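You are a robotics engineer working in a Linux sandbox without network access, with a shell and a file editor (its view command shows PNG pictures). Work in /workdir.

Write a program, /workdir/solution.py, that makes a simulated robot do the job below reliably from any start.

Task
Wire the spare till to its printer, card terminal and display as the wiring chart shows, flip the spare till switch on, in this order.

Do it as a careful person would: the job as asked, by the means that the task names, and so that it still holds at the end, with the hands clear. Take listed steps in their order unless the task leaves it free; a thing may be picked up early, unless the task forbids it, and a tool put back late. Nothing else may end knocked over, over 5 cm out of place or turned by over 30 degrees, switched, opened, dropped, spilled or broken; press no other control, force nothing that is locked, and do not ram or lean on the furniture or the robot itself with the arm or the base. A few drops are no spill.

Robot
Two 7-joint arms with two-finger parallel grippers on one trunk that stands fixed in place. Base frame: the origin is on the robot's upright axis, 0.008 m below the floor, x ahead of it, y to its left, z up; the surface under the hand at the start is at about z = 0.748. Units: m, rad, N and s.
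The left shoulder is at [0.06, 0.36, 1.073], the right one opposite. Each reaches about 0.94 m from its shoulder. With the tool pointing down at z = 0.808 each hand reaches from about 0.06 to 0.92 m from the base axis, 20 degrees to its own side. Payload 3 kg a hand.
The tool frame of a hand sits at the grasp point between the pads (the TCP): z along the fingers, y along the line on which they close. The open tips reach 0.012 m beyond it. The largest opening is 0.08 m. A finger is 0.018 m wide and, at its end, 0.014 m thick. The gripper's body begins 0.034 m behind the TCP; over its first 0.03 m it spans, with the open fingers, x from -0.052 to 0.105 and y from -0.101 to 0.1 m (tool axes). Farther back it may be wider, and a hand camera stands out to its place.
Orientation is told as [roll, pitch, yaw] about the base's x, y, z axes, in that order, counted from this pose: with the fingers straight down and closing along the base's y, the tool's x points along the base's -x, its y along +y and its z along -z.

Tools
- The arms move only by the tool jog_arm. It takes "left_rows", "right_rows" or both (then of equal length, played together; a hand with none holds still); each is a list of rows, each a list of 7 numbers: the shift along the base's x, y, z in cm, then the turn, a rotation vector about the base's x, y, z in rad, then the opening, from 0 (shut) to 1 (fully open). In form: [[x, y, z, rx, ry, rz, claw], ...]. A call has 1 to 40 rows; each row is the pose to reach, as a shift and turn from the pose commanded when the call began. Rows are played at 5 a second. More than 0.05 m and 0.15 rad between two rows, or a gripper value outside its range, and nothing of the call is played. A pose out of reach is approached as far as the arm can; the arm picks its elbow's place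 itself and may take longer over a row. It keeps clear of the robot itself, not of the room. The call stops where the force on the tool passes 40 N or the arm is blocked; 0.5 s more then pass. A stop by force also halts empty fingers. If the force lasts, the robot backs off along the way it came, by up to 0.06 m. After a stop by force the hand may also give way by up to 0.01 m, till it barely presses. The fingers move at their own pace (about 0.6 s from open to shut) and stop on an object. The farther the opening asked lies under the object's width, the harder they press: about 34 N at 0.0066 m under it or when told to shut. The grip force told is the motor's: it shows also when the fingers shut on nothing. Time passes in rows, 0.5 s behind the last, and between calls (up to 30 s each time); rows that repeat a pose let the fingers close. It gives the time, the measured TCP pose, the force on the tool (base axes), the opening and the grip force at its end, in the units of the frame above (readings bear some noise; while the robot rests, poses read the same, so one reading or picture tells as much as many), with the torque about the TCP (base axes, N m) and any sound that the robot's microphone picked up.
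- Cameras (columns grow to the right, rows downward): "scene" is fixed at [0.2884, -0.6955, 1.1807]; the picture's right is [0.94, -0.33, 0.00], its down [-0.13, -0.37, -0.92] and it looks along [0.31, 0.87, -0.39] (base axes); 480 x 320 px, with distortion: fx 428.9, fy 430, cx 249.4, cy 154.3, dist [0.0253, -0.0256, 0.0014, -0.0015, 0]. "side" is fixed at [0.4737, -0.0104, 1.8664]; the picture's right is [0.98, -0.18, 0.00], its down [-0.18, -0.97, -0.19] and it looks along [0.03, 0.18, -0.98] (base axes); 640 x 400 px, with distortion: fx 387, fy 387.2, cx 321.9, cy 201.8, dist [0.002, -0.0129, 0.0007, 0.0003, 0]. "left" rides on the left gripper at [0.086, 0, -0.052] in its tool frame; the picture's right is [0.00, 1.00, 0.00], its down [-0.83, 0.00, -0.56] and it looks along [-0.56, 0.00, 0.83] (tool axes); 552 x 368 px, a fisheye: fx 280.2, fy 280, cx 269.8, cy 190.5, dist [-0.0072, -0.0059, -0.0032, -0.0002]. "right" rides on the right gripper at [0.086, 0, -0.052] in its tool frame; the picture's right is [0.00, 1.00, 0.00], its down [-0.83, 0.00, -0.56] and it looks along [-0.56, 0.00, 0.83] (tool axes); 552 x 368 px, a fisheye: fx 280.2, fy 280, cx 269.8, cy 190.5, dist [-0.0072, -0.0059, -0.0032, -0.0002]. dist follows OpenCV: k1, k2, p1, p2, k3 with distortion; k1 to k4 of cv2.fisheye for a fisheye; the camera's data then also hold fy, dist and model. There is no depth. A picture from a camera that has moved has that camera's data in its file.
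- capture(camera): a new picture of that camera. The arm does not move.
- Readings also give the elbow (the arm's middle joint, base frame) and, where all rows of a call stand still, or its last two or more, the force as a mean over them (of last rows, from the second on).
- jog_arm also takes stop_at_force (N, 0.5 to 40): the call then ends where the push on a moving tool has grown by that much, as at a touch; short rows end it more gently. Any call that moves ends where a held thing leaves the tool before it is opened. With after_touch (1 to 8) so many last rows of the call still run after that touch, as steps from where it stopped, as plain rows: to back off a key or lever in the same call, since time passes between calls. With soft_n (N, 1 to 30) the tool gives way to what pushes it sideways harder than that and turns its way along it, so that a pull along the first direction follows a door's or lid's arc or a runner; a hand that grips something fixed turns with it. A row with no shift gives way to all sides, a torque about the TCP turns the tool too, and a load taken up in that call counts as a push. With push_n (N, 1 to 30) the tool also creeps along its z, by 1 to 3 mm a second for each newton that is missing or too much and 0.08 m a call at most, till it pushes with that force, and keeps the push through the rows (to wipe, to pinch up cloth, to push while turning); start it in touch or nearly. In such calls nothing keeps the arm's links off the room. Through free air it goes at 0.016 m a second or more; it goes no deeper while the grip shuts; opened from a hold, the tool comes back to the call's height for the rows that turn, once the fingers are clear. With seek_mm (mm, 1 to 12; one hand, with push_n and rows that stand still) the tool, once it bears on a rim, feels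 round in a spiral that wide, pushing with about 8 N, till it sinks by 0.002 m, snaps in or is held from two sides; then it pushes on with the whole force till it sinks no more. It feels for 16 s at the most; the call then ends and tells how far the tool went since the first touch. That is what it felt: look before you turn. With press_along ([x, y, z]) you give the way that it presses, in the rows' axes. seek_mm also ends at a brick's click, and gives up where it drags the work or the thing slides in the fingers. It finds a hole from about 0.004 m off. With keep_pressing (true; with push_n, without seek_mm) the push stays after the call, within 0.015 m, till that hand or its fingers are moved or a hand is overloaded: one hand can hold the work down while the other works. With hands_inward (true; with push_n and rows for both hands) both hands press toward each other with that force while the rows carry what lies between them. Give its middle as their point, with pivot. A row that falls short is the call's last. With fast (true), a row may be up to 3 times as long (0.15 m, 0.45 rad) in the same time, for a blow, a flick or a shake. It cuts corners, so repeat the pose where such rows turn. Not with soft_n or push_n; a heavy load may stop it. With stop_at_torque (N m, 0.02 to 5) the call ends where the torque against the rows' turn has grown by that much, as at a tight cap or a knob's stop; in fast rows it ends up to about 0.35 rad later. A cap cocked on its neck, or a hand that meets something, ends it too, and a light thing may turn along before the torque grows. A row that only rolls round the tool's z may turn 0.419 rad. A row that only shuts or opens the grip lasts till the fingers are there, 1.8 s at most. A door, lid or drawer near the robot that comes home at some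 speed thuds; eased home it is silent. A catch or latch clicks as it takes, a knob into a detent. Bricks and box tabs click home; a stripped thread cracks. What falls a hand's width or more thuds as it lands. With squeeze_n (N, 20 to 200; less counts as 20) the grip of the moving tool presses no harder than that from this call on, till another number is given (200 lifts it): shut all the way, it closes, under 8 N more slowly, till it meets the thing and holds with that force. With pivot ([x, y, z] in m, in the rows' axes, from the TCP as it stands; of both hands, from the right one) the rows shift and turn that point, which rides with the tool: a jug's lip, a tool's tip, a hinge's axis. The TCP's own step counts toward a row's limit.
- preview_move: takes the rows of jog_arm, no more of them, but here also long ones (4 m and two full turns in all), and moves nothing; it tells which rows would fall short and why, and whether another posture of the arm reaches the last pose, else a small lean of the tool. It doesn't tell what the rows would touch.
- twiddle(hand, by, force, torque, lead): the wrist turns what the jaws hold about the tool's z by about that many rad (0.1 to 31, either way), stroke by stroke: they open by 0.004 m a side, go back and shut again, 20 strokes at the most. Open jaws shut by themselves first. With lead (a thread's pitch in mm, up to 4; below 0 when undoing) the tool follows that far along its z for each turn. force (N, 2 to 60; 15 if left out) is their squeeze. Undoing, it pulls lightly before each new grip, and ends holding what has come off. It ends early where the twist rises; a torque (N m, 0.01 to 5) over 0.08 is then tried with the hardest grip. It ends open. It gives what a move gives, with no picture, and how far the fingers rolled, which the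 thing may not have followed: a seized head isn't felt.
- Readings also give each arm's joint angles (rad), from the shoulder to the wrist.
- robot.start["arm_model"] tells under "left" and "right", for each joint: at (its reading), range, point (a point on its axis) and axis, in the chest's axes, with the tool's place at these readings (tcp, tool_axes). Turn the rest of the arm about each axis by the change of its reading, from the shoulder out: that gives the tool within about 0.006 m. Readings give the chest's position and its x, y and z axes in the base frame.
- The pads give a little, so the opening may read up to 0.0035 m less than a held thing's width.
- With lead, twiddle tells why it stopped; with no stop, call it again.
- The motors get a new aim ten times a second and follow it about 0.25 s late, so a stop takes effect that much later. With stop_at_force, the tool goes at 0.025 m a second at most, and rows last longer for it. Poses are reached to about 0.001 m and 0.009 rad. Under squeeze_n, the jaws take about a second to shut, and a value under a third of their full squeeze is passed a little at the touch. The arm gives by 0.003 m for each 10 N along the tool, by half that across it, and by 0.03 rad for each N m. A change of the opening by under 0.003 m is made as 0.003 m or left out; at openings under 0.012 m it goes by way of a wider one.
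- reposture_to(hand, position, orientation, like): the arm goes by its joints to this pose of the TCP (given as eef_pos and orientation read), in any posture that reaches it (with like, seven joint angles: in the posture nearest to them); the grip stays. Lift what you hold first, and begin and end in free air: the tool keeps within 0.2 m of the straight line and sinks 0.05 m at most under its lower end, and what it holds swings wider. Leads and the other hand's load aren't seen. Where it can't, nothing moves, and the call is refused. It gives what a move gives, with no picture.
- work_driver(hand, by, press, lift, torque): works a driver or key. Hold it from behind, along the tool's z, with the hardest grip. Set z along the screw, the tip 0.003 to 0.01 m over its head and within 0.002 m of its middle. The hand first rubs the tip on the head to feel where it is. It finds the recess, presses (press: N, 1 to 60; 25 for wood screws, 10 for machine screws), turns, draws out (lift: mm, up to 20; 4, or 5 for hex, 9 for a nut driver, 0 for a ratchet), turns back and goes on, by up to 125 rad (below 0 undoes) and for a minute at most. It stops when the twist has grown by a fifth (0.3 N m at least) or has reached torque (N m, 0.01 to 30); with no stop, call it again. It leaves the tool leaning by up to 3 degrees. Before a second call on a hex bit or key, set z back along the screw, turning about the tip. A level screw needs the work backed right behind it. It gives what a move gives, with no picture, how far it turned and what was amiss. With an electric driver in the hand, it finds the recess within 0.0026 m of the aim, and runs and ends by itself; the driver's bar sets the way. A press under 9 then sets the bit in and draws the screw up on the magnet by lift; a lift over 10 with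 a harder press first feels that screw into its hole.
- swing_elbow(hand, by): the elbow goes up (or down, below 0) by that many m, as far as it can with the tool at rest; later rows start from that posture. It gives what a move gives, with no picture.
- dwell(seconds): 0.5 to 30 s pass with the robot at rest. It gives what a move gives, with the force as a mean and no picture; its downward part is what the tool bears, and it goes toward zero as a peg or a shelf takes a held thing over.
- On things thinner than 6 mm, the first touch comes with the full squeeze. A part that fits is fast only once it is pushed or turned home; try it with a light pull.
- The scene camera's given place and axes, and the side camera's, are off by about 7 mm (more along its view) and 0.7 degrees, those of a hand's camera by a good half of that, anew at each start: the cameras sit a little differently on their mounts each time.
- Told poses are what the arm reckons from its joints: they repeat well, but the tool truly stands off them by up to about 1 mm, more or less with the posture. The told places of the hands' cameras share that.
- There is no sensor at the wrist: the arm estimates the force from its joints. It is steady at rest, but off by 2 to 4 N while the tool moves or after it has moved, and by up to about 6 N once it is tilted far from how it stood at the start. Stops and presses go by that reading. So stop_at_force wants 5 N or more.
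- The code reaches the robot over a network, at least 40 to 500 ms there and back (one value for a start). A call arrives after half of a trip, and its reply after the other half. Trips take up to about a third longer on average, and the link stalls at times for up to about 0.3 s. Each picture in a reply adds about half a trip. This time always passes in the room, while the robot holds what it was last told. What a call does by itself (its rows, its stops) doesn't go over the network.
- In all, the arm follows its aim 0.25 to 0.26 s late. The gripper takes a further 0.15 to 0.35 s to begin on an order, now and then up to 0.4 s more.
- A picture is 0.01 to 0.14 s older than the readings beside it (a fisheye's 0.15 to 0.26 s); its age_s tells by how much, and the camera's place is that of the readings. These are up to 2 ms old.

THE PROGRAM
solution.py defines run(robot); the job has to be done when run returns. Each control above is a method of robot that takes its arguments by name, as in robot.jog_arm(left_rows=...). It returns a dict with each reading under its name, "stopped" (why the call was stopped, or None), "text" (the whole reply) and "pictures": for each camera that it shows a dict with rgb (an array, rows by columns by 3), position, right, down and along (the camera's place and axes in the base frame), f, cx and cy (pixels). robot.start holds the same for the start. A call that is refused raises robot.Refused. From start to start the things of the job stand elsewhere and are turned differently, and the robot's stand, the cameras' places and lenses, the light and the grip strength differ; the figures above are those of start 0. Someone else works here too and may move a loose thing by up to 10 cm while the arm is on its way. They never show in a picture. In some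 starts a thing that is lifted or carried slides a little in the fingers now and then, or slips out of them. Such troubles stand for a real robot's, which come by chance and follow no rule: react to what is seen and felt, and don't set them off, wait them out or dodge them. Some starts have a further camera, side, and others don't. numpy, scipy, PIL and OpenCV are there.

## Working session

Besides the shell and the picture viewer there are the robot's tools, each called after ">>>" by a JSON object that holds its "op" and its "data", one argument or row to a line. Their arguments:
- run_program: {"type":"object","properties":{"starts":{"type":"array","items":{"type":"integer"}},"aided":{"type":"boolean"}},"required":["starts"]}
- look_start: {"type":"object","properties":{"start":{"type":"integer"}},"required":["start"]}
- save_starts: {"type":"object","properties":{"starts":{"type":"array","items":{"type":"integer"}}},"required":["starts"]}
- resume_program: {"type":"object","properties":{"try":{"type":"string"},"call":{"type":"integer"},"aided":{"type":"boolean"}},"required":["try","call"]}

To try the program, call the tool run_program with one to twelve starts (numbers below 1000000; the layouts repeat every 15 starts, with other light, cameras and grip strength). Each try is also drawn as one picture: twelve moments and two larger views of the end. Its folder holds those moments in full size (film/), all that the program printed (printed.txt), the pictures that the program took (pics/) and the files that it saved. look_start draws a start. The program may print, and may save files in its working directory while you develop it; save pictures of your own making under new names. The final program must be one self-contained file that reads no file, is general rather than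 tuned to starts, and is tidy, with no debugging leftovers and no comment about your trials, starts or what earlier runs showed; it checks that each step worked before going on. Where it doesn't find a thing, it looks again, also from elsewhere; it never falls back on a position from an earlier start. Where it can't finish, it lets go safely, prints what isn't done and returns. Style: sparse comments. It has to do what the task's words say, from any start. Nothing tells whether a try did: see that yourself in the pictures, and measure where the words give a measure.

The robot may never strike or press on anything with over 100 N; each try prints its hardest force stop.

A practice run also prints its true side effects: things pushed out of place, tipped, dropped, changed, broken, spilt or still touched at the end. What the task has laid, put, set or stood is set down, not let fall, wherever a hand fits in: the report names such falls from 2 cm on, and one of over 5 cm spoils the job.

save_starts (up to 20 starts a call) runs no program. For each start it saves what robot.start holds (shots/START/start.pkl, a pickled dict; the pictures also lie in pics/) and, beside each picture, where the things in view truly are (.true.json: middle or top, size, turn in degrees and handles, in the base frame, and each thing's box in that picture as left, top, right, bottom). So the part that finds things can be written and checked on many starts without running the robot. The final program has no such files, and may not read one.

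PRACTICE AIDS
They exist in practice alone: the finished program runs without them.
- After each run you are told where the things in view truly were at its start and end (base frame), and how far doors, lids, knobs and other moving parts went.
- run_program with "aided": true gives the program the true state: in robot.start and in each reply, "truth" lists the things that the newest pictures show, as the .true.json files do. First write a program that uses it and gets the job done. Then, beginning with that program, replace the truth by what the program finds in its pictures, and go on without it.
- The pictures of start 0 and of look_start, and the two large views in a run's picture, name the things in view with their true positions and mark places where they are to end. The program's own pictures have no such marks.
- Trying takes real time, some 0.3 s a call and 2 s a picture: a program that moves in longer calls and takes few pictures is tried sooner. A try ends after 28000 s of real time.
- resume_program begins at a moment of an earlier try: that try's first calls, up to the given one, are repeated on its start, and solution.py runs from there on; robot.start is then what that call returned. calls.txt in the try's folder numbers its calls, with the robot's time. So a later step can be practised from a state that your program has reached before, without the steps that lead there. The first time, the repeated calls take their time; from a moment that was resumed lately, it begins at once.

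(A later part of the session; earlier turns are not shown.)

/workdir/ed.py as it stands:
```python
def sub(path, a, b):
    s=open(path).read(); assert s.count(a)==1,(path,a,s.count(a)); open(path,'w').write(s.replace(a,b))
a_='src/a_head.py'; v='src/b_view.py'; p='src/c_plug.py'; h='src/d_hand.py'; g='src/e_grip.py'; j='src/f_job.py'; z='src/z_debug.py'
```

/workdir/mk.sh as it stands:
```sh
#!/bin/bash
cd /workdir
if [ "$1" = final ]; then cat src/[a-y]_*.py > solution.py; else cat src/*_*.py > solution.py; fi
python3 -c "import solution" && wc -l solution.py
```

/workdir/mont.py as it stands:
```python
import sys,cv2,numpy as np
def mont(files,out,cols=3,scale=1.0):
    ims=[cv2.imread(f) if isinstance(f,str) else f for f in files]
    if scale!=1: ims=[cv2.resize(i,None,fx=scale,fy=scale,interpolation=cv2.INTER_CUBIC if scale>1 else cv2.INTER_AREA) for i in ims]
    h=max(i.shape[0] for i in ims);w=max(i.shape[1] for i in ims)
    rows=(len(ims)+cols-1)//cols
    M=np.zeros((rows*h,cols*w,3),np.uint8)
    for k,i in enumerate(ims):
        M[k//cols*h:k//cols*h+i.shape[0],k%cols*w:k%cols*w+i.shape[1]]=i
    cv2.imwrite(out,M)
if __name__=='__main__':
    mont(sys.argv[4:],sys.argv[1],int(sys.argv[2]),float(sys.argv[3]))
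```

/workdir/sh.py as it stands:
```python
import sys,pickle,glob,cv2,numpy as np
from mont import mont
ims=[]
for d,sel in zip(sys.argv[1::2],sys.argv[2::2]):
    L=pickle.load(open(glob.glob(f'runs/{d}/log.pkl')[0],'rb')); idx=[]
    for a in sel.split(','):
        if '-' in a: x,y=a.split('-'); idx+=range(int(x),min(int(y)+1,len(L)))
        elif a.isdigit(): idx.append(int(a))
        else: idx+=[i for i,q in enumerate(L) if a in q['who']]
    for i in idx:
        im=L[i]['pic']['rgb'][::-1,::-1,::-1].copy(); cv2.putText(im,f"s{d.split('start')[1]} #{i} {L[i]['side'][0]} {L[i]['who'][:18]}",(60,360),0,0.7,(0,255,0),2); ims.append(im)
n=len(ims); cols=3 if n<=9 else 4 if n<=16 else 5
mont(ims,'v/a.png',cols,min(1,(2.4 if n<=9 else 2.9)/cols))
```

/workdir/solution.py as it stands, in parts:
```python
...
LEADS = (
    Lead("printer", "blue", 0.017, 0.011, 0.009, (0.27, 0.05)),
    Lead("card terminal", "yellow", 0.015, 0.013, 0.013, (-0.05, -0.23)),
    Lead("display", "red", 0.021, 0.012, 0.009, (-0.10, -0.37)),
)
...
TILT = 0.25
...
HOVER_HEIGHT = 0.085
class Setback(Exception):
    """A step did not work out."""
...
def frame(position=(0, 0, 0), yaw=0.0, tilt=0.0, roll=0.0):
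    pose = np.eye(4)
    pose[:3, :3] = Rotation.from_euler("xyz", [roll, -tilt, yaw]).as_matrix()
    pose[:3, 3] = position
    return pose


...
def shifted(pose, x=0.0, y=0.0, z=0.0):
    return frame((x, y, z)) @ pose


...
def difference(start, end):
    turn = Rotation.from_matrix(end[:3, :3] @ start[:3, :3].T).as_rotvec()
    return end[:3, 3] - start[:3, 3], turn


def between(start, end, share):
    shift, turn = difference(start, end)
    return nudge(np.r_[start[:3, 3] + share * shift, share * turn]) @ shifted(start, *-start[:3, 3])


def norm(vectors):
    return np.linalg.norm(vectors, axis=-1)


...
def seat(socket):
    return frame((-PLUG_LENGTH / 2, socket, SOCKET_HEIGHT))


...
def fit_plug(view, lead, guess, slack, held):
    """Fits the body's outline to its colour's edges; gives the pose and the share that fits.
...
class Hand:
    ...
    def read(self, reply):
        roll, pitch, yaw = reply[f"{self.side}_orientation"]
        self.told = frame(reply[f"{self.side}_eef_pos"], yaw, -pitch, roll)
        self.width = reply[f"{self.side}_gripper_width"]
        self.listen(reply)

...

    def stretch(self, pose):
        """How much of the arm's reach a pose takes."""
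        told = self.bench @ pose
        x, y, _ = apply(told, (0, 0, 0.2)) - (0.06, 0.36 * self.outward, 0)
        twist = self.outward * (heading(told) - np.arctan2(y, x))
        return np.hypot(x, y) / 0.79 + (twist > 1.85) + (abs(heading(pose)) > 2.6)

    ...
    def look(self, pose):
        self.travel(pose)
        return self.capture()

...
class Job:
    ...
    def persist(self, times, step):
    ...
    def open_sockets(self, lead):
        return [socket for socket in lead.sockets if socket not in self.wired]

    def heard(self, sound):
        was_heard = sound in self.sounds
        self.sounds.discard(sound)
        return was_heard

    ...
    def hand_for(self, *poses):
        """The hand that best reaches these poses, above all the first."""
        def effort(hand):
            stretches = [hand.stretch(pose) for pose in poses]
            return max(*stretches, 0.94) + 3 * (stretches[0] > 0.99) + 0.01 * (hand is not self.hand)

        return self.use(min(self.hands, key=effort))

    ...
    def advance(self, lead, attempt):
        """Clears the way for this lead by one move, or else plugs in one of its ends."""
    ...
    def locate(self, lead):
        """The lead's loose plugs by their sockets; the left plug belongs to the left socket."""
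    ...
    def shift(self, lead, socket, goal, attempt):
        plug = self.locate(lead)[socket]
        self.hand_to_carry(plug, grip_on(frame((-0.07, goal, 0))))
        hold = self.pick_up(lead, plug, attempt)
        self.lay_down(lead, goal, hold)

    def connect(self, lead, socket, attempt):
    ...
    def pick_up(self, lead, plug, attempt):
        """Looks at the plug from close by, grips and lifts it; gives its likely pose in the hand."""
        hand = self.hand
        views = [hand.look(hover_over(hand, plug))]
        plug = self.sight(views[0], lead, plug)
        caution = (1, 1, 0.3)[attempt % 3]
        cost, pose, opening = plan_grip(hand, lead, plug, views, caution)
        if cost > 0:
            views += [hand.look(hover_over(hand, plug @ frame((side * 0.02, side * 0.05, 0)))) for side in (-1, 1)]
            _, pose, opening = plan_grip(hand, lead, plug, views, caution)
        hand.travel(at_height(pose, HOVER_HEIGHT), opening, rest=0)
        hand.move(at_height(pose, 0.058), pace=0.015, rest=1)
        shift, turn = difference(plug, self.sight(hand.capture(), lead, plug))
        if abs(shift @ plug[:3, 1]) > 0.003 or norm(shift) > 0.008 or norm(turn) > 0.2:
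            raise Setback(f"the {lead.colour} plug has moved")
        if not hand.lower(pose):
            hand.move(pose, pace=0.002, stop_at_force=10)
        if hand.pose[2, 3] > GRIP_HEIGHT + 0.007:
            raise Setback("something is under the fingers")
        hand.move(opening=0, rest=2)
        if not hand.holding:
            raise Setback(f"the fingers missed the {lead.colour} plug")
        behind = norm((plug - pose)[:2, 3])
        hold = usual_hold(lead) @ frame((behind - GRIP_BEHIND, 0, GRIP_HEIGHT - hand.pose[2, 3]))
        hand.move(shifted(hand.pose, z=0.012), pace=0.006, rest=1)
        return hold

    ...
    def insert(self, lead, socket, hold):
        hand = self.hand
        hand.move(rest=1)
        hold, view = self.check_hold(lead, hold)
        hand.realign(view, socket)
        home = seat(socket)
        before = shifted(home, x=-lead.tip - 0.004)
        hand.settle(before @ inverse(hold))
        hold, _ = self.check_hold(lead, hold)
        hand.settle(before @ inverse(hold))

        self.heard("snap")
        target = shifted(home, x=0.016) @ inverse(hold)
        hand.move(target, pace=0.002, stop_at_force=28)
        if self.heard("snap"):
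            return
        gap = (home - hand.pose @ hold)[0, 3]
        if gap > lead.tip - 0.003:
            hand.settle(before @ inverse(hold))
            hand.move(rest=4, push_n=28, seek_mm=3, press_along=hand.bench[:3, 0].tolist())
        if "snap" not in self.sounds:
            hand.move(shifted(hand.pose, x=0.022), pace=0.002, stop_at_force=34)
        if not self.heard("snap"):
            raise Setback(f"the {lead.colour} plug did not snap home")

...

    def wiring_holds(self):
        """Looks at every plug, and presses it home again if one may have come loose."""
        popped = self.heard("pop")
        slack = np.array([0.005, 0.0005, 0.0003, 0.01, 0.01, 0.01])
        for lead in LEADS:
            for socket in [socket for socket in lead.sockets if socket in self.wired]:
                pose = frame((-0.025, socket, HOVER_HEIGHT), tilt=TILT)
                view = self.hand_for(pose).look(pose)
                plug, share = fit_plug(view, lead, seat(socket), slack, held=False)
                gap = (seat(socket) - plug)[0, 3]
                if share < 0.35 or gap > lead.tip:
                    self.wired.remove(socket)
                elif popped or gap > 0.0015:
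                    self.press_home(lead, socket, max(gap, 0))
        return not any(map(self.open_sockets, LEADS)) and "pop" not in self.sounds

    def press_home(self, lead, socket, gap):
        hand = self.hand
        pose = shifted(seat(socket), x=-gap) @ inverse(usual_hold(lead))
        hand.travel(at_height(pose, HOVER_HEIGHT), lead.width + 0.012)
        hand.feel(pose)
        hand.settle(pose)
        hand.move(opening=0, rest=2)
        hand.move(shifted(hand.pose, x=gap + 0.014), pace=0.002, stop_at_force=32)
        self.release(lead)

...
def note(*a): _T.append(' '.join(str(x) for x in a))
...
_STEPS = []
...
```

```bash
cd /workdir; sed -n 1,140p src/f_job.py
```

```text
# The job

class Job:
    def __init__(self, robot):
        self.robot = robot
        self.sounds = set()
        self.hands = [Hand(robot, side, self.sounds) for side in ("right", "left")]
        self.hand = self.hands[1]
        self.wired = []
        self.switched_on = False
        self.overviews, self.located = [], {}
        self.shifts_left = {lead: 9 for lead in LEADS}

    def do(self):
        for hand in self.hands:
            self.use(hand)
            self.persist(3, lambda attempt: hand.survey((0, 0.06, -0.06)[attempt]))
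        for _ in range(45):
            due = [lead for lead in LEADS if self.open_sockets(lead)]
            if due and "pop" not in self.sounds:
                self.persist(9, lambda attempt: self.advance(due[0], attempt))
            elif self.wiring_holds():
                self.persist(4, self.switch_on)
                return

    def persist(self, times, step):
        for attempt in range(times):
            try:
                return step(attempt)
            except (Setback, self.robot.Refused) as trouble:
                print(f"Attempt {attempt + 1}: {trouble}")
                self.let_go()
        raise Setback("a step failed again and again")

    def open_sockets(self, lead):
        return [socket for socket in lead.sockets if socket not in self.wired]

    def heard(self, sound):
        was_heard = sound in self.sounds
        self.sounds.discard(sound)
        return was_heard

    def use(self, hand):
        if hand is not self.hand:
            self.hand.park()
            self.hand = hand
        return hand

    def hand_for(self, *poses):
        """The hand that best reaches these poses, above all the first."""
        def effort(hand):
            stretches = [hand.stretch(pose) for pose in poses]
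            return max(*stretches, 0.94) + 3 * (stretches[0] > 0.99) + 0.01 * (hand is not self.hand)

        return self.use(min(self.hands, key=effort))

    def hand_to_carry(self, plug, target):
        return self.hand_for(grip_on(frame(plug[:3, 3])), grip_on(plug), target)

    def advance(self, lead, attempt):
        """Clears the way for this lead by one move, or else plugs in one of its ends."""
        self.overviews, self.located = [], {}
        errand = self.shifts_left[lead] and self.in_the_way(lead)
        if errand:
            self.shifts_left[lead] -= 1
            self.shift(*errand, attempt)
            return
        plugs = self.locate(lead)
        if not plugs:
            raise Setback(f"no loose {lead.colour} plug is in sight")

        def strain(socket):
            """How much the lead is stretched or folded if this end goes first."""
            return sum(norm(((-0.02, socket) - plug[:2, 3]) * np.sign(socket - end) - (0, 0.26))
                       for end, plug in plugs.items() if end != socket)

        first = min(plugs, key=strain)
        for socket, plug in plugs.items():
            beside_device = plug[0, 3] > -0.03
            if socket != first and beside_device and self.shifts_left[lead]:
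                self.shifts_left[lead] -= 1
                self.shift(lead, socket, 0.6 * plug[1, 3] + 0.4 * socket, attempt)
                return
        self.connect(lead, first, attempt)

    def locate(self, lead):
        """The lead's loose plugs by their sockets; the left plug belongs to the left socket."""
        sockets = self.open_sockets(lead)
        if lead in self.located or not sockets:
            return self.located.get(lead, {})
        plugs = distinct(plug for view in self.overviews for plug in find_plugs(view, lead, self.wired))
        for x, y, z in ((-0.24, 0.07, 0.25), (-0.2, 0.2, 0.22), (-0.2, -0.1, 0.22), (-0.36, 0, 0.25),
                        (-0.13, 0.13, 0.18), (-0.13, -0.05, 0.18), (-0.26, 0.35, 0.25), (-0.26, -0.25, 0.25)):
            if len(plugs) >= len(sockets):
                break
            pose = frame((x, np.mean(sockets) + y, z))
            self.overviews.append(self.hand_for(pose).look(pose))
            plugs = distinct(find_plugs(self.overviews[-1], lead, self.wired) + plugs)
        plugs = sorted(plugs[:len(sockets)], key=lambda plug: -plug[1, 3])
        if len(plugs) == 1:
            sockets.sort(key=lambda socket: abs(socket - plugs[0][1, 3]))
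        self.located[lead] = dict(zip(sockets, plugs))
        return self.located[lead]

    def in_the_way(self, lead):
        """A move for a later plug that this lead, once wired, would fence off from its socket."""
        for other in LEADS[LEADS.index(lead) + 1:][:1]:
            for socket, plug in self.locate(other).items():
                cut_off = any((plug[1, 3] - fence) * np.sign(socket - fence) < 0.042 for fence in self.open_sockets(lead))
                under_loop = min(lead.sockets) < socket < max(lead.sockets) and plug[0, 3] < -0.125
                if cut_off or under_loop:
                    return self.first_move(other, socket, socket)
        return None

    def first_move(self, lead, socket, goal, uppermost=False):
        """Which plug has to go where, so that this one can get to goal without a tangle."""
        plugs = self.locate(lead)
        start = plugs[socket][1, 3]
        way = np.sign(goal - start)
        for other in () if uppermost else LEADS:
            for end, plug in self.locate(other).items():
                if other is not lead and min(start, goal) < plug[1, 3] < max(start, goal):
                    pose = frame((-0.22, (start + plug[1, 3]) / 2, 0.11), tilt=-0.25)
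                    if lies_on(self.hand_for(pose).look(pose), other, lead):
                        return self.first_move(other, end, start - 0.08 * way, uppermost=True)
        for end, plug in plugs.items():
            span = (plug[1, 3] - start) * way
            if 0 < span < abs(goal - start) + 0.11:
                if span < 0.29:
                    return self.first_move(lead, end, start + way * min(0.37, abs(goal - start) + 0.18), uppermost)
                goal = plug[1, 3] - 0.11 * way
        return lead, socket, goal

    def shift(self, lead, socket, goal, attempt):
        plug = self.locate(lead)[socket]
        self.hand_to_carry(plug, grip_on(frame((-0.07, goal, 0))))
        hold = self.pick_up(lead, plug, attempt)
        self.lay_down(lead, goal, hold)

    def connect(self, lead, socket, attempt):
```

```bash
cd /workdir; cp -r src src_v11; python3 - <<'E'
from ed import *
s=open(j).read()
a=s.index('    def advance(self'); b=s.index('    def locate(self')
s=s[:a]+'''    def advance(self, lead, attempt):
        """Clears the way for this lead by one move, or else plugs in one of its ends."""
        for socket in self.open_sockets(lead):
            if attempt and self.secure(lead, socket, doubtful=True):
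                self.wired.append(socket)
                return
        self.overviews, self.located = [], {}
        errand = self.shifts_left[lead] and (self.in_the_way(lead) or self.beside_device(lead))
        if errand:
            self.shifts_left[lead] -= 1
            self.shift(*errand, attempt)
        else:
            self.connect(lead, self.first_end(lead), attempt)

'''+s[b:]
a=s.index('    def wiring_holds(self'); b=s.index('    def press_home(self')
s=s[:a]+'''    def wiring_holds(self, attempt):
        doubtful = self.heard("pop") or attempt > 0
        self.wired = [socket for lead in LEADS for socket in lead.sockets
                      if socket in self.wired and self.secure(lead, socket, doubtful)]
        return not any(map(self.open_sockets, LEADS)) and "pop" not in self.sounds

    def secure(self, lead, socket, doubtful):
        """Tells whether a plug is home in this socket; one that may be loose is pressed in first."""
        def measure_gap():
            pose = frame((-0.025, socket, HOVER_HEIGHT), tilt=TILT)
            view = self.hand_for(pose).look(pose)
            slack = np.array([0.005, 0.0005, 0.0003, 0.01, 0.01, 0.01])
            plug, share = fit_plug(view, lead, shifted(seat(socket), x=-0.003), slack, held=False)
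            return (seat(socket) - plug)[0, 3] if share > 0.35 else np.inf

        gap = measure_gap()
        if gap < lead.tip + 0.003 and (doubtful or gap > 0.0015):
            self.press_home(lead, socket, max(gap, 0))
            gap = measure_gap()
        return gap < 0.003

'''+s[b:]
open(j,'w').write(s)
sub(j,"elif self.wiring_holds():","elif self.persist(3, self.wiring_holds):")
sub(j,'''    def in_the_way(self, lead):''','''    def first_end(self, lead):
        """The socket whose wiring least stretches or folds the lead."""
        def strain(socket):
            return sum(norm(((-0.02, socket) - plug[:2, 3]) * np.sign(socket - end) - (0, 0.26))
                       for end, plug in plugs.items() if end != socket)

        plugs = self.locate(lead)
        if not plugs:
            raise Setback(f"no loose {lead.colour} plug is in sight")
        return min(plugs, key=strain)

    def beside_device(self, lead):
        """A move for the lead's second plug, if wiring the first could drag it against a device."""
        for socket, plug in self.locate(lead).items():
            if socket != self.first_end(lead) and plug[0, 3] > -0.03:
                return lead, socket, 0.6 * plug[1, 3] + 0.4 * socket
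        return None

    def in_the_way(self, lead):''')
sub(j,'''        if self.heard("snap"):
            return
        gap = (home - hand.pose @ hold)[0, 3]
''','''        if self.heard("snap"):
            return
        hand.check_grip()
        gap = (home - hand.pose @ hold)[0, 3]
''')
sub(j,'''            if not hand.holding:
                raise Setback("the plug has slipped out of the fingers")
''','''            hand.check_grip()
''')
sub(j,'''        hand = self.hand
        if not -0.0019 <''','''        hand = self.hand
        hand.check_grip()
        if not -0.0019 <''')
sub(h,'''    def stretch(self, pose):''','''    def check_grip(self):
        if not self.holding:
            raise Setback("the plug has slipped out of the fingers")

    def stretch(self, pose):''')
E
cat > faults.py <<'E'

# ---- fault injection ----
_plain = Hand.move; _F = {'seen': set()}
def _arm(name):
    f = getattr(Job, name)
    def g(s, lead, socket, *a):
        rng = _F.setdefault('rng', np.random.default_rng(int(abs(s.hand.bench[:3, 3].sum()) * 1e5)))
        _F['kind'] = None; _F['lead'] = lead
        if (name, socket) not in _F['seen']:
            _F['seen'].add((name, socket))
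            _F['kind'] = rng.choice(['carry', 'before', 'half', 'pull'], p=[.3, .35, .25, .1]) if name == 'connect' else rng.choice(['carry', 'none'])
        return f(s, lead, socket, *a)
    setattr(Job, name, g)
_arm('connect'); _arm('shift')
def _faulty(s, target=None, opening=None, pace=0.04, rest=0, **o):
    kind = _F.get('kind'); force = o.get('stop_at_force')
    if kind == 'carry' and force == 9 and norm(difference(s.pose, target)[0][:2]) > 0.02:
        _plain(s, between(s.pose, target, _F['rng'].uniform(.2, .9)), pace=pace, **o)
    elif kind == 'before' and force == 28: pass
    elif kind == 'half' and force == 28:
        _plain(s, shifted(target, x=-0.016 - 0.004), pace=pace, stop_at_force=10)
    elif kind == 'pull' and force == 28:
        _F['kind'] = None; _STEPS.append('!pull')
        _plain(s, target, pace=pace, **o)
        for _ in range(8):
            if 'pop' not in s.sounds: _plain(s, shifted(s.pose, x=-0.004), pace=0.001)
        return False
    else: return _plain(s, target, opening, pace, rest, **o)
    _F['kind'] = None; _STEPS.append('!' + kind); note('FAULT', kind)
    _plain(s, opening=0.034, rest=2)
    _plain(s, shifted(s.pose, z=0.016, x=-0.005), pace=0.01)
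    _plain(s, opening=0, rest=2)
    return False
Hand.move = _faulty
E
./mk.sh; cat faults.py >> solution.py; python3 -c "import solution"
```

```text
1088 solution.py
```

>>> {"op": "run_program", "data": {
  "starts": [201,202,203,204,205,206,207,208],
  "aided": true
}}

```text
start 201: the program ran to its end; ended at 807 s after 467 calls; force stops 0; side effects: none; picture: runs/012_start201/film.png
truly, at the start (base frame, m): blue lead middle [0.502, 0.299, 0.751]; blue plug middle [0.619, 0.417, 0.754], turned -88.0 degrees; blue plug middle [0.626, 0.188, 0.754], turned -88.0 degrees; yellow lead middle [0.5, 0.096, 0.751]; yellow plug middle [0.598, 0.232, 0.755], turned -79.0 degrees; yellow plug middle [0.642, 0.006, 0.755], turned -79.0 degrees; red lead middle [0.536, -0.203, 0.751]; red plug middle [0.605, -0.052, 0.754], turned -68.0 degrees; red plug middle [0.69, -0.265, 0.754], turned -68.0 degrees; spare till switch middle [0.818, 0.006, 0.811], turned to -12.0 degrees (shut -12.0, open 12.0)
truly, at the end (base frame, m): blue lead middle [0.634, 0.274, 0.763]; blue plug middle [0.757, 0.378, 0.784], turned -92.0 degrees; blue plug middle [0.751, 0.158, 0.784], turned -92.0 degrees; yellow lead middle [0.622, -0.026, 0.763]; yellow plug middle [0.75, 0.058, 0.784], turned -92.0 degrees; yellow plug middle [0.744, -0.122, 0.784], turned -92.0 degrees; red lead middle [0.629, -0.124, 0.763]; red plug middle [0.746, 0.008, 0.784], turned -92.0 degrees; red plug middle [0.738, -0.261, 0.784], turned -92.0 degrees; spare till switch middle [0.819, 0.006, 0.811], turned to 12.0 degrees (shut -12.0, open 12.0)
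truly, parts that move: spare till switch turns from -12 (shut) to 12 (open) degrees: -12 at the start, -12 to 12 on the way, 12 at the end
Attempt 1: the plug has slipped out of the fingers [call 96 pic 30]
Attempt 1: the plug has slipped out of the fingers [call 137 pic 39]
Attempt 1: the plug has slipped out of the fingers [call 205 pic 56]
Attempt 1: the plug has slipped out of the fingers [call 250 pic 67]
Attempt 1: the plug has slipped out of the fingers [call 376 pic 96]
Attempt 2: the plug has slipped out of the fingers [call 404 pic 104]
The till is wired and switched on. [call 467 pic 121]
s:Y2>-230 s:Y1>-50 c:B2 !before s:B2>54 c:B1 !carry c:B1 c:B2 s:R1>-100 !carry s:R1>-100 c:Y2 !before c:Y1 !pull p:B1 p:B2 c:Y1 c:Y2 c:R1 !carry c:R2 !half p:R2 c:R1 calls 467 pics 121 real 1200

start 202: the program ran to its end; ended at 693 s after 399 calls; force stops 0; side effects: none; picture: runs/012_start202/film.png
truly, at the start (base frame, m): blue lead middle [0.467, 0.331, 0.739]; blue plug middle [0.624, 0.385, 0.742], turned -115.0 degrees; blue plug middle [0.528, 0.176, 0.742], turned -115.0 degrees; yellow lead middle [0.611, 0.111, 0.739]; yellow plug middle [0.743, 0.214, 0.743], turned -95.0 degrees; yellow plug middle [0.721, -0.015, 0.743], turned -95.0 degrees; red lead middle [0.595, -0.255, 0.739]; red plug middle [0.728, -0.154, 0.742], turned -97.0 degrees; red plug middle [0.701, -0.383, 0.742], turned -97.0 degrees; spare till switch middle [0.836, -0.08, 0.799], turned to -12.0 degrees (shut -12.0, open 12.0)
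truly, at the end (base frame, m): blue lead middle [0.621, 0.158, 0.752]; blue plug middle [0.73, 0.281, 0.773], turned -85.0 degrees; blue plug middle [0.751, 0.062, 0.772], turned -85.0 degrees; yellow lead middle [0.646, -0.135, 0.752]; yellow plug middle [0.762, -0.037, 0.772], turned -85.0 degrees; yellow plug middle [0.779, -0.216, 0.772], turned -85.0 degrees; red lead middle [0.664, -0.23, 0.751]; red plug middle [0.765, -0.087, 0.772], turned -85.0 degrees; red plug middle [0.79, -0.356, 0.772], turned -85.0 degrees; spare till switch middle [0.837, -0.08, 0.799], turned to 12.0 degrees (shut -12.0, open 12.0)
truly, parts that move: spare till switch turns from -12 (shut) to 12 (open) degrees: -12 at the start, -12 to 12 on the way, 12 at the end
Attempt 1: the plug has slipped out of the fingers [call 53 pic 20]
Attempt 1: the plug has slipped out of the fingers [call 100 pic 32]
Attempt 1: the plug has slipped out of the fingers [call 149 pic 46]
Attempt 1: the plug has slipped out of the fingers [call 198 pic 59]
Attempt 1: the plug has slipped out of the fingers [call 272 pic 79]
Attempt 2: the plug has slipped out of the fingers [call 294 pic 84]
Attempt 3: the plug has slipped out of the fingers [call 317 pic 90]
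The till is wired and switched on. [call 399 pic 112]
s:Y2>-168 !carry s:Y1>-50 c:B2 !carry c:B2 c:B1 !before c:B1 c:Y2 !carry c:Y2 c:Y1 c:R2 !before s:R2>-365 !carry c:R1 !carry c:R1 c:R2 calls 399 pics 112 real 1015

start 203: the program ran to its end; ended at 478 s after 304 calls; force stops 0; side effects: none; picture: runs/012_start203/film.png
truly, at the start (base frame, m): blue lead middle [0.481, 0.247, 0.744]; blue plug middle [0.568, 0.389, 0.746], turned -75.0 degrees; blue plug middle [0.627, 0.167, 0.746], turned -75.0 degrees; yellow lead middle [0.534, 0.132, 0.743]; yellow plug middle [0.678, 0.218, 0.747], turned -102.0 degrees; yellow plug middle [0.629, -0.006, 0.747], turned -102.0 degrees; red lead middle [0.493, -0.212, 0.743]; red plug middle [0.538, -0.051, 0.747], turned -59.0 degrees; red plug middle [0.655, -0.249, 0.747], turned -59.0 degrees; spare till switch middle [0.808, 0.012, 0.803], turned to -12.0 degrees (shut -12.0, open 12.0)
truly, at the end (base frame, m): blue lead middle [0.594, 0.287, 0.744]; blue plug middle [0.735, 0.376, 0.746], turned -100.0 degrees; blue plug middle [0.694, 0.18, 0.747], turned -84.0 degrees; yellow lead middle [0.576, 0.055, 0.743]; yellow plug middle [0.7, 0.158, 0.747], turned -98.0 degrees; yellow plug middle [0.684, -0.113, 0.747], turned -119.0 degrees; red lead middle [0.493, -0.212, 0.743]; red plug middle [0.538, -0.052, 0.747], turned -59.0 degrees; red plug middle [0.655, -0.249, 0.747], turned -59.0 degrees; spare till switch middle [0.808, 0.012, 0.803], turned to -12.0 degrees (shut -12.0, open 12.0)
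truly, parts that move: spare till switch turns from -12 (shut) to 12 (open) degrees: -12 at the start, -12 to -12 on the way, -12 at the end
Attempt 1: the plug has slipped out of the fingers [call 50 pic 19]
Attempt 2: the plug has slipped out of the fingers [call 78 pic 27]
Attempt 3: the plug has slipped out of the fingers [call 102 pic 33]
Attempt 1: something is under the fingers [call 140 pic 44]
Attempt 2: something is under the fingers [call 158 pic 51]
Attempt 3: something is under the fingers [call 176 pic 58]
Attempt 4: something is under the fingers [call 194 pic 65]
Attempt 5: something is under the fingers [call 212 pic 72]
Attempt 6: something is under the fingers [call 230 pic 79]
Attempt 7: the fingers don't hold the blue plug by its sides [call 256 pic 86]
Attempt 8: the plug has slipped out of the fingers [call 283 pic 94]
Attempt 9: something is under the fingers [call 302 pic 101]
Stopped: a step failed again and again [call 303 pic 101]
Not done: the printer is not wired; the card terminal is not wired; the display is not wired; the till is not switched on [call 304 pic 101]
s:B1>361 !carry s:B2>181 !carry s:Y2>-230 !carry s:Y2>-230 s:Y1>-50 s:Y1>-50 s:Y1>-50 s:Y1>-50 s:Y1>-50 c:B2 c:B2 c:B1 !before c:B2 calls 304 pics 101 real 706

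start 204: the program ran to its end; ended at 852 s after 505 calls; force stops 0; side effects: none; picture: runs/012_start204/film.png
truly, at the start (base frame, m): blue lead middle [0.598, 0.444, 0.741]; blue plug middle [0.753, 0.505, 0.744], turned -112.0 degrees; blue plug middle [0.666, 0.291, 0.744], turned -112.0 degrees; yellow lead middle [0.497, 0.08, 0.742]; yellow plug middle [0.654, 0.166, 0.745], turned -99.0 degrees; yellow plug middle [0.578, -0.058, 0.745], turned -102.0 degrees; red lead middle [0.441, -0.132, 0.738]; red plug middle [0.562, -0.018, 0.744], turned -93.0 degrees; red plug middle [0.559, -0.249, 0.744], turned -91.0 degrees; spare till switch middle [0.815, -0.041, 0.801], turned to -12.0 degrees (shut -12.0, open 12.0)
truly, at the end (base frame, m): blue lead middle [0.628, 0.22, 0.754]; blue plug middle [0.749, 0.33, 0.774], turned -91.0 degrees; blue plug middle [0.746, 0.11, 0.774], turned -91.0 degrees; yellow lead middle [0.62, -0.078, 0.754]; yellow plug middle [0.746, 0.01, 0.774], turned -91.0 degrees; yellow plug middle [0.743, -0.17, 0.774], turned -91.0 degrees; red lead middle [0.628, -0.172, 0.753]; red plug middle [0.743, -0.04, 0.774], turned -91.0 degrees; red plug middle [0.739, -0.31, 0.774], turned -91.0 degrees; spare till switch middle [0.816, -0.041, 0.801], turned to 12.0 degrees (shut -12.0, open 12.0)
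truly, parts that move: spare till switch turns from -12 (shut) to 12 (open) degrees: -12 at the start, -12 to 12 on the way, 12 at the end
Attempt 1: the plug has slipped out of the fingers [call 53 pic 20]
Attempt 1: the plug has slipped out of the fingers [call 112 pic 32]
Attempt 1: the plug has slipped out of the fingers [call 162 pic 46]
Attempt 1: the plug has slipped out of the fingers [call 206 pic 56]
Attempt 1: the plug has slipped out of the fingers [call 251 pic 67]
Attempt 2: the plug has slipped out of the fingers [call 279 pic 75]
Attempt 1: the plug has slipped out of the fingers [call 410 pic 101]
Attempt 2: the plug has slipped out of the fingers [call 438 pic 109]
The till is wired and switched on. [call 505 pic 125]
s:Y2>-230 !carry s:Y1>-50 s:B1>375 c:B2 !carry c:B2 c:B1 !before c:B1 s:R1>-100 !carry s:R1>-100 c:Y2 !before c:Y1 !half p:Y1 c:Y2 c:R2 !pull p:B1 p:B2 p:Y1 p:Y2 s:R2>-369 !carry c:R1 !half p:R1 c:R2 calls 505 pics 125 real 1280

start 205: the program ran to its end; ended at 868 s after 471 calls; force stops 0; side effects: none; picture: runs/012_start205/film.png
truly, at the start (base frame, m): blue lead middle [0.426, 0.211, 0.744]; blue plug middle [0.516, 0.35, 0.748], turned -77.0 degrees; blue plug middle [0.57, 0.127, 0.748], turned -77.0 degrees; yellow lead middle [0.5, 0.104, 0.745]; yellow plug middle [0.653, 0.173, 0.749], turned -109.0 degrees; yellow plug middle [0.578, -0.045, 0.749], turned -109.0 degrees; red lead middle [0.537, -0.177, 0.745]; red plug middle [0.69, -0.11, 0.749], turned -110.0 degrees; red plug middle [0.611, -0.327, 0.749], turned -110.0 degrees; spare till switch middle [0.792, -0.012, 0.805], turned to -12.0 degrees (shut -12.0, open 12.0)
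truly, at the end (base frame, m): blue lead middle [0.589, 0.242, 0.758]; blue plug middle [0.704, 0.355, 0.779], turned -87.0 degrees; blue plug middle [0.714, 0.135, 0.779], turned -87.0 degrees; yellow lead middle [0.6, -0.059, 0.757]; yellow plug middle [0.72, 0.035, 0.779], turned -87.0 degrees; yellow plug middle [0.728, -0.145, 0.779], turned -87.0 degrees; red lead middle [0.614, -0.156, 0.757]; red plug middle [0.72, -0.014, 0.779], turned -88.0 degrees; red plug middle [0.733, -0.284, 0.779], turned -87.0 degrees; spare till switch middle [0.794, -0.011, 0.805], turned to 12.0 degrees (shut -12.0, open 12.0)
truly, parts that move: spare till switch turns from -12 (shut) to 12 (open) degrees: -12 at the start, -12 to 12 on the way, 12 at the end
Attempt 1: the plug has slipped out of the fingers [call 50 pic 19]
Attempt 2: the plug has slipped out of the fingers [call 78 pic 27]
Attempt 3: the plug has slipped out of the fingers [call 107 pic 35]
Attempt 1: the plug has slipped out of the fingers [call 153 pic 46]
Attempt 1: the plug has slipped out of the fingers [call 199 pic 57]
Attempt 1: the plug has slipped out of the fingers [call 300 pic 80]
Attempt 1: the plug has slipped out of the fingers [call 335 pic 88]
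Attempt 1: the plug has slipped out of the fingers [call 365 pic 94]
Attempt 1: the plug has slipped out of the fingers [call 410 pic 106]
The till is wired and switched on. [call 471 pic 123]
s:B1>351 !carry s:B2>171 !carry s:Y2>-230 !carry s:Y1>-50 c:B2 !before s:B2>51 c:B1 !half p:B1 c:B2 s:Y2>-275 s:R1>-100 c:Y1 !half p:Y1 c:Y2 !half p:Y2 c:R2 !carry c:R2 c:R1 !carry c:R1 calls 471 pics 123 real 1259

start 206: the program ran to its end; ended at 713 s after 422 calls; force stops 0; side effects: none; picture: runs/012_start206/film.png
truly, at the start (base frame, m): blue lead middle [0.456, 0.268, 0.739]; blue plug middle [0.578, 0.383, 0.746], turned -90.0 degrees; blue plug middle [0.573, 0.151, 0.747], turned -92.0 degrees; yellow lead middle [0.551, 0.073, 0.743]; yellow plug middle [0.684, 0.176, 0.747], turned -96.0 degrees; yellow plug middle [0.661, -0.053, 0.747], turned -96.0 degrees; red lead middle [0.574, -0.254, 0.743]; red plug middle [0.715, -0.166, 0.747], turned -102.0 degrees; red plug middle [0.668, -0.391, 0.747], turned -102.0 degrees; spare till switch middle [0.829, -0.029, 0.803], turned to -12.0 degrees (shut -12.0, open 12.0)
truly, at the end (base frame, m): blue lead middle [0.639, 0.231, 0.755]; blue plug middle [0.76, 0.342, 0.776], turned -91.0 degrees; blue plug middle [0.758, 0.122, 0.776], turned -91.0 degrees; yellow lead middle [0.634, -0.062, 0.755]; yellow plug middle [0.759, 0.022, 0.776], turned -91.0 degrees; yellow plug middle [0.757, -0.158, 0.776], turned -91.0 degrees; red lead middle [0.641, -0.163, 0.756]; red plug middle [0.757, -0.028, 0.776], turned -91.0 degrees; red plug middle [0.754, -0.298, 0.776], turned -91.0 degrees; spare till switch middle [0.83, -0.029, 0.803], turned to 12.0 degrees (shut -12.0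, open 12.0)
truly, parts that move: spare till switch turns from -12 (shut) to 12 (open) degrees: -12 at the start, -12 to 12 on the way, 12 at the end
Attempt 1: the plug has slipped out of the fingers [call 54 pic 21]
Attempt 1: the plug has slipped out of the fingers [call 95 pic 29]
Attempt 2: the plug has slipped out of the fingers [call 118 pic 35]
Attempt 3: the plug has slipped out of the fingers [call 146 pic 43]
Attempt 1: the plug has slipped out of the fingers [call 226 pic 62]
Attempt 1: the plug has slipped out of the fingers [call 277 pic 76]
Attempt 1: the plug has slipped out of the fingers [call 330 pic 89]
Attempt 1: the plug has slipped out of the fingers [call 366 pic 98]
The till is wired and switched on. [call 422 pic 113]
s:B2>184 !carry s:Y2>-230 s:Y1>-50 !carry c:B1 !carry c:B2 !half p:B2 c:B1 s:R1>-100 c:Y2 !before c:Y2 c:Y1 !before c:Y1 c:R2 !half p:R2 c:R1 !before c:R1 calls 422 pics 113 real 1064

start 207: the program ran to its end; ended at 792 s after 511 calls; force stops 0; side effects: none; picture: runs/012_start207/film.png
truly, at the start (base frame, m): blue lead middle [0.433, 0.223, 0.732]; blue plug middle [0.557, 0.332, 0.742], turned -92.0 degrees; blue plug middle [0.55, 0.103, 0.742], turned -95.0 degrees; yellow lead middle [0.538, 0.125, 0.738]; yellow plug middle [0.691, 0.194, 0.743], turned -109.0 degrees; yellow plug middle [0.616, -0.023, 0.743], turned -109.0 degrees; red lead middle [0.503, -0.138, 0.738]; red plug middle [0.658, -0.076, 0.742], turned -112.0 degrees; red plug middle [0.572, -0.29, 0.742], turned -112.0 degrees; spare till switch middle [0.804, -0.065, 0.799], turned to -12.0 degrees (shut -12.0, open 12.0)
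truly, at the end (base frame, m): blue lead middle [0.624, 0.206, 0.751]; blue plug middle [0.748, 0.308, 0.772], turned -93.0 degrees; blue plug middle [0.739, 0.088, 0.772], turned -92.0 degrees; yellow lead middle [0.608, -0.095, 0.751]; yellow plug middle [0.736, -0.011, 0.771], turned -95.0 degrees; yellow plug middle [0.728, -0.191, 0.772], turned -92.0 degrees; red lead middle [0.58, -0.179, 0.738]; red plug middle [0.719, -0.053, 0.742], turned -84.0 degrees; red plug middle [0.668, -0.338, 0.742], turned -109.0 degrees; spare till switch middle [0.804, -0.065, 0.799], turned to -12.0 degrees (shut -12.0, open 12.0)
truly, parts that move: spare till switch turns from -12 (shut) to 12 (open) degrees: -12 at the start, -12 to -12 on the way, -12 at the end
Attempt 1: the plug has slipped out of the fingers [call 111 pic 32]
Attempt 1: the plug has slipped out of the fingers [call 156 pic 43]
Attempt 2: the plug has slipped out of the fingers [call 192 pic 52]
Attempt 1: the plug has slipped out of the fingers [call 270 pic 72]
Attempt 1: the plug has slipped out of the fingers [call 345 pic 92]
Attempt 2: the plug has slipped out of the fingers [call 372 pic 99]
Attempt 3: the plug has slipped out of the fingers [call 399 pic 107]
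Attempt 4: something is under the fingers [call 418 pic 114]
Attempt 5: something is under the fingers [call 436 pic 121]
Attempt 6: something is under the fingers [call 454 pic 128]
Attempt 7: something is under the fingers [call 472 pic 135]
Attempt 8: something is under the fingers [call 491 pic 142]
Attempt 9: something is under the fingers [call 509 pic 149]
Stopped: a step failed again and again [call 510 pic 149]
Not done: the display is not wired; the till is not switched on [call 511 pic 149]
s:B1>414 s:B2>233 s:Y2>-216 s:Y1>-50 !carry s:Y1>-50 c:B2 !half p:B2 c:B1 !carry c:B1 c:B2 c:Y2 !before c:Y1 c:Y2 c:R2 !before s:R2>-372 !carry c:R1 !before s:R1>-96 s:R1>-96 s:R1>-96 s:R1>-96 s:R1>-96 s:R1>-95 calls 511 pics 149 real 1212

start 208: the program ran to its end; ended at 1003 s after 609 calls; force stops 0; side effects: none; picture: runs/012_start208/film.png
truly, at the start (base frame, m): blue lead middle [0.512, 0.337, 0.751]; blue plug middle [0.625, 0.459, 0.754], turned -87.0 degrees; blue plug middle [0.639, 0.229, 0.754], turned -87.0 degrees; yellow lead middle [0.47, 0.063, 0.751]; yellow plug middle [0.595, 0.174, 0.755], turned -92.0 degrees; yellow plug middle [0.589, -0.056, 0.755], turned -92.0 degrees; red lead middle [0.476, -0.165, 0.75]; red plug middle [0.632, -0.106, 0.754], turned -113.0 degrees; red plug middle [0.542, -0.318, 0.754], turned -113.0 degrees; spare till switch middle [0.804, -0.013, 0.811], turned to -12.0 degrees (shut -12.0, open 12.0)
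truly, at the end (base frame, m): blue lead middle [0.582, 0.224, 0.763]; blue plug middle [0.688, 0.345, 0.784], turned -83.0 degrees; blue plug middle [0.714, 0.127, 0.784], turned -83.0 degrees; yellow lead middle [0.616, -0.075, 0.763]; yellow plug middle [0.728, 0.028, 0.784], turned -83.0 degrees; yellow plug middle [0.75, -0.151, 0.784], turned -83.0 degrees; red lead middle [0.636, -0.167, 0.763]; red plug middle [0.733, -0.022, 0.784], turned -83.0 degrees; red plug middle [0.765, -0.29, 0.784], turned -83.0 degrees; spare till switch middle [0.805, -0.013, 0.811], turned to 12.0 degrees (shut -12.0, open 12.0)
truly, parts that move: spare till switch turns from -12 (shut) to 12 (open) degrees: -12 at the start, -12 to 12 on the way, 12 at the end
Attempt 1: the plug has slipped out of the fingers [call 76 pic 26]
Attempt 1: the plug has slipped out of the fingers [call 121 pic 37]
Attempt 1: the plug has slipped out of the fingers [call 170 pic 50]
Attempt 1: the plug has slipped out of the fingers [call 544 pic 137]
The till is wired and switched on. [call 609 pic 153]
s:Y2>-230 s:Y1>-50 !carry s:Y1>-50 c:B2 !before s:B2>52 c:B1 !before s:B1>261 c:B1 c:B2 s:R1>-100 c:Y1 !pull p:B1 p:B2 c:Y2 !pull p:B1 p:B2 s:Y2>-232 c:Y2 c:Y1 c:R2 !pull p:B1 p:B2 p:Y1 p:Y2 s:R2>-376 c:R1 !half p:R1 c:R2 calls 609 pics 153 real 1510
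```

```bash
cd /workdir; for s in 203 207; do echo == $s; grep -v "match_plug\|fit_plug" runs/012_start$s/trace.txt | grep -m1 -B19 "under the fingers" | cut -c1-330; done; grep "plan_grip\|!!!" runs/012_start203/trace.txt | tail -28; python3 sh.py 012_start203 40-43,85,97,100 012_start207 110-113,148
```

```text
== 203
 125 t201 l _faulty<lower<let_go [ -72.4 -229.9   15.2] [  0.2 -14.6  -0.4] e 0.2 w 14.2 f [-1.7  0.   0.6] 
 126 t203 l _faulty<let_go<lay_down [ -72.4 -229.8   15.2] [  0.2 -14.6  -0.4] e - w 28.2 f [-1.7  0.   0.8] 
 127 t205 l _faulty<let_go<lay_down [ -72.5 -229.4  104.8] [  0.2 -14.6  -0.4] e 0.5 w 28.2 f [-1.6 -0.5 -0.8] 
 128 t208 l _faulty<travel<look [-239.9  -70.1  249.7] [ 0.  -0.2  0.1] e 0.4 w 79.5 f [-1.3 -0.3 -0.5] 
 129 PIC 39 look<locate<in_the_way
===== s:Y1>-50 {'yellow': ['[-84.1 103.3   6.5] [0. 0. 8.]', '[ -64.9 -231.1    6.5] [  0.   0. -28.]'], 'blue': ['[-120.6  322.2    5.5] [ 0.  0. 20.]', '[-94.4 125.5   5.5] [ 0.  0. 28.]'], 'red': ['[-212.9 -175.1    6. ] [ 0.  0. 32.]', '[ -87.6 -366.9    6. ] [ 0.  0. 36.]']}
 130 t212 l _faulty<travel<look [-94.2 101.5  84.9] [ -0.1 -14.1   7.7] e 0.5 w 79.5 f [-1.1  0.4  0.4] 
 131 PIC 40 look<pick_up<shift
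    plan_grip cost 1.60 [-4.   0.   8.5] [ -0.  -14.3   0. ] open 29.0
 132 t214 l _faulty<travel<look [-109.1   48.5   85.7] [  0.3 -14.2   8. ] e 0.9 w 79.5 f [-2.1 -0.3  0.6] 
 133 PIC 41 look<pick_up<shift
 134 t217 l _faulty<travel<look [-83.8 154.   85. ] [  0.  -14.1   8. ] e 0.3 w 79.5 f [-1.1 -0.6  0. ] 
 135 PIC 42 look<pick_up<shift
    plan_grip cost 1.60 [-4.   0.   8.5] [ -0.  -14.3   0. ] open 29.0
 136 t219 l _faulty<travel<pick_up [-90.2 102.4  85. ] [ -0.1 -14.2   8.1] e 0.5 w 29.0 f [-2.5 -0.8  1. ] 
 137 t221 l _faulty<pick_up<shift [-90.4 101.9  58.1] [ -0.1 -14.2   8.1] e 0.4 w 29.0 f [-1.6  0.2  0.7] 
 138 PIC 43 pick_up<shift<g
 139 t224 l _faulty<feel<lower [-90.3 101.7  25.1] [ -0.1 -14.1   8.1] e 5.1 w 29.0 f [-1.5 -1.1  0.8] ['stopped in row 8 (left hand): the force on the tool changed by as much as was asked; the commanded pose now li']
 140 t225 l _faulty<pick_up<shift [-90.7 102.9  25.1] [  0.1 -14.6   8.1] e 10.1 w 29.0 f [ 0.  -0.4  1.2] ['stopped in row 4 (left hand): the force on the tool changed by as much as was asked; the commanded pose now li']
!!! Attempt 1: something is under the fingers
== 207
 403 PIC 107 look<measure_gap<secure
 404 t639 r _faulty<travel<look [ -24.7 -369.8   85.4] [ -0.1 -14.4  -0.1] e 0.6 w 79.9 f [-0.9  1.8  0. ] 
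 405 PIC 108 look<measure_gap<secure
 406 t642 r _faulty<travel<look [-240.1 -164.8  250.2] [ 0.1 -0.1 -0.2] e 0.3 w 79.9 f [ 0.2  2.  -1. ] 
 407 PIC 109 look<locate<beside_device
===== s:R1>-96 {'red': ['[-28.6 -92.9   6. ] [0. 0. 8.]', '[ -67.8 -380.     6. ] [  0.   0. -20.]']}
 408 t645 r _faulty<travel<look [-38.9 -94.5  84.8] [ -0.1 -14.3   7.9] e 0.5 w 79.9 f [-2.5  1.5  0.1] 
 409 PIC 110 look<pick_up<shift
    plan_grip cost 0.27 [-8.  0.  9.] [ -0.  -14.3   0. ] open 28.0
 410 t648 r _faulty<travel<look [ -51.4 -145.6   85.2] [  0.  -14.3   7.8] e 0.3 w 79.9 f [-1.1  2.5 -1.4] 
 411 PIC 111 look<pick_up<shift
 412 t650 r _faulty<travel<look [-26.2 -41.   84.5] [  0.1 -14.3   8.3] e 0.7 w 79.9 f [-1.4  0.3 -0.3] 
 413 PIC 112 look<pick_up<shift
    plan_grip cost 0.00 [-4.  0.  9.] [ -0.  -14.3   0. ] open 35.0
 414 t652 r _faulty<travel<pick_up [-32.2 -92.6  85.3] [  0.1 -14.3   8.3] e 0.6 w 34.6 f [-1.5  1.5  0. ] 
 415 t653 r _faulty<pick_up<shift [-32.9 -92.6  57.3] [  0.  -14.3   7.8] e 0.7 w 34.6 f [-1.7  1.1  0.8] 
 416 PIC 113 pick_up<shift<g
 417 t656 r _faulty<feel<lower [-32.1 -93.1  27.4] [  0.4 -14.4   7.7] e 7.5 w 34.6 f [-1.8  1.2  1.3] ['stopped in row 8 (right hand): the force on the tool changed by as much as was asked; the commanded pose now l']
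 418 t658 r _faulty<pick_up<shift [-32.3 -93.8  26. ] [  0.2 -14.2   8.3] e 11.1 w 34.2 f [-3.3 -0.6  2.2] ['stopped in row 5 (right hand): the force on the tool changed by as much as was asked; the commanded pose now l']
!!! Attempt 4: something is under the fingers
    plan_grip cost 1.60 [-4.   0.   8.5] [ -0.  -14.3   0. ] open 29.0
    plan_grip cost 1.60 [-4.   0.   8.5] [ -0.  -14.3   0. ] open 29.0
!!! Attempt 1: something is under the fingers
    plan_grip cost 1.60 [-4.   0.   8.5] [ -0.  -14.3   0. ] open 29.0
    plan_grip cost 1.60 [-4.   0.   8.5] [ -0.  -14.3   0. ] open 29.0
!!! Attempt 2: something is under the fingers
    plan_grip cost 0.48 [-4.   0.   8.5] [ -0.  -14.3   0. ] open 29.0
    plan_grip cost 0.48 [-4.   0.   8.5] [ -0.  -14.3   0. ] open 29.0
!!! Attempt 3: something is under the fingers
    plan_grip cost 1.60 [-4.  -0.   8.5] [ -0.  -14.3   0. ] open 29.0
    plan_grip cost 1.60 [-4.  -0.   8.5] [ -0.  -14.3   0. ] open 29.0
!!! Attempt 4: something is under the fingers
    plan_grip cost 1.60 [-4.   0.   8.5] [ -0.  -14.3   0. ] open 29.0
    plan_grip cost 1.60 [-4.   0.   8.5] [ -0.  -14.3   0. ] open 29.0
!!! Attempt 5: something is under the fingers
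    plan_grip cost 0.48 [-4.   0.   9.5] [ -0.  -14.3  -0. ] open 31.0
    plan_grip cost 0.48 [-4.   0.   9.5] [ -0.  -14.3  -0. ] open 31.0
!!! Attempt 6: something is under the fingers
    plan_grip cost 1.60 [-4.   0.   9.5] [ -0.  -14.3  -0. ] open 31.0
    plan_grip cost 1.10 [-82.5  -2.8   9.5] [ -0.  -14.3   5.7] open 24.0
!!! Attempt 7: the fingers don't hold the blue plug by its sides
    plan_grip cost 0.00 [-4.   0.   9.5] [  0.  -14.3  -0. ] open 31.0
!!! Attempt 8: the plug has slipped out of the fingers
    plan_grip cost 0.48 [-4.   0.   9.5] [ -0.  -14.3   0. ] open 31.0
    plan_grip cost 0.48 [-4.   0.   9.5] [ -0.  -14.3   0. ] open 31.0
!!! Attempt 9: something is under the fingers
!!! Stopped: a step failed again and again
!!! Not done: the printer is not wired; the card terminal is not wired; the display is not wired; the till is not switched on
```

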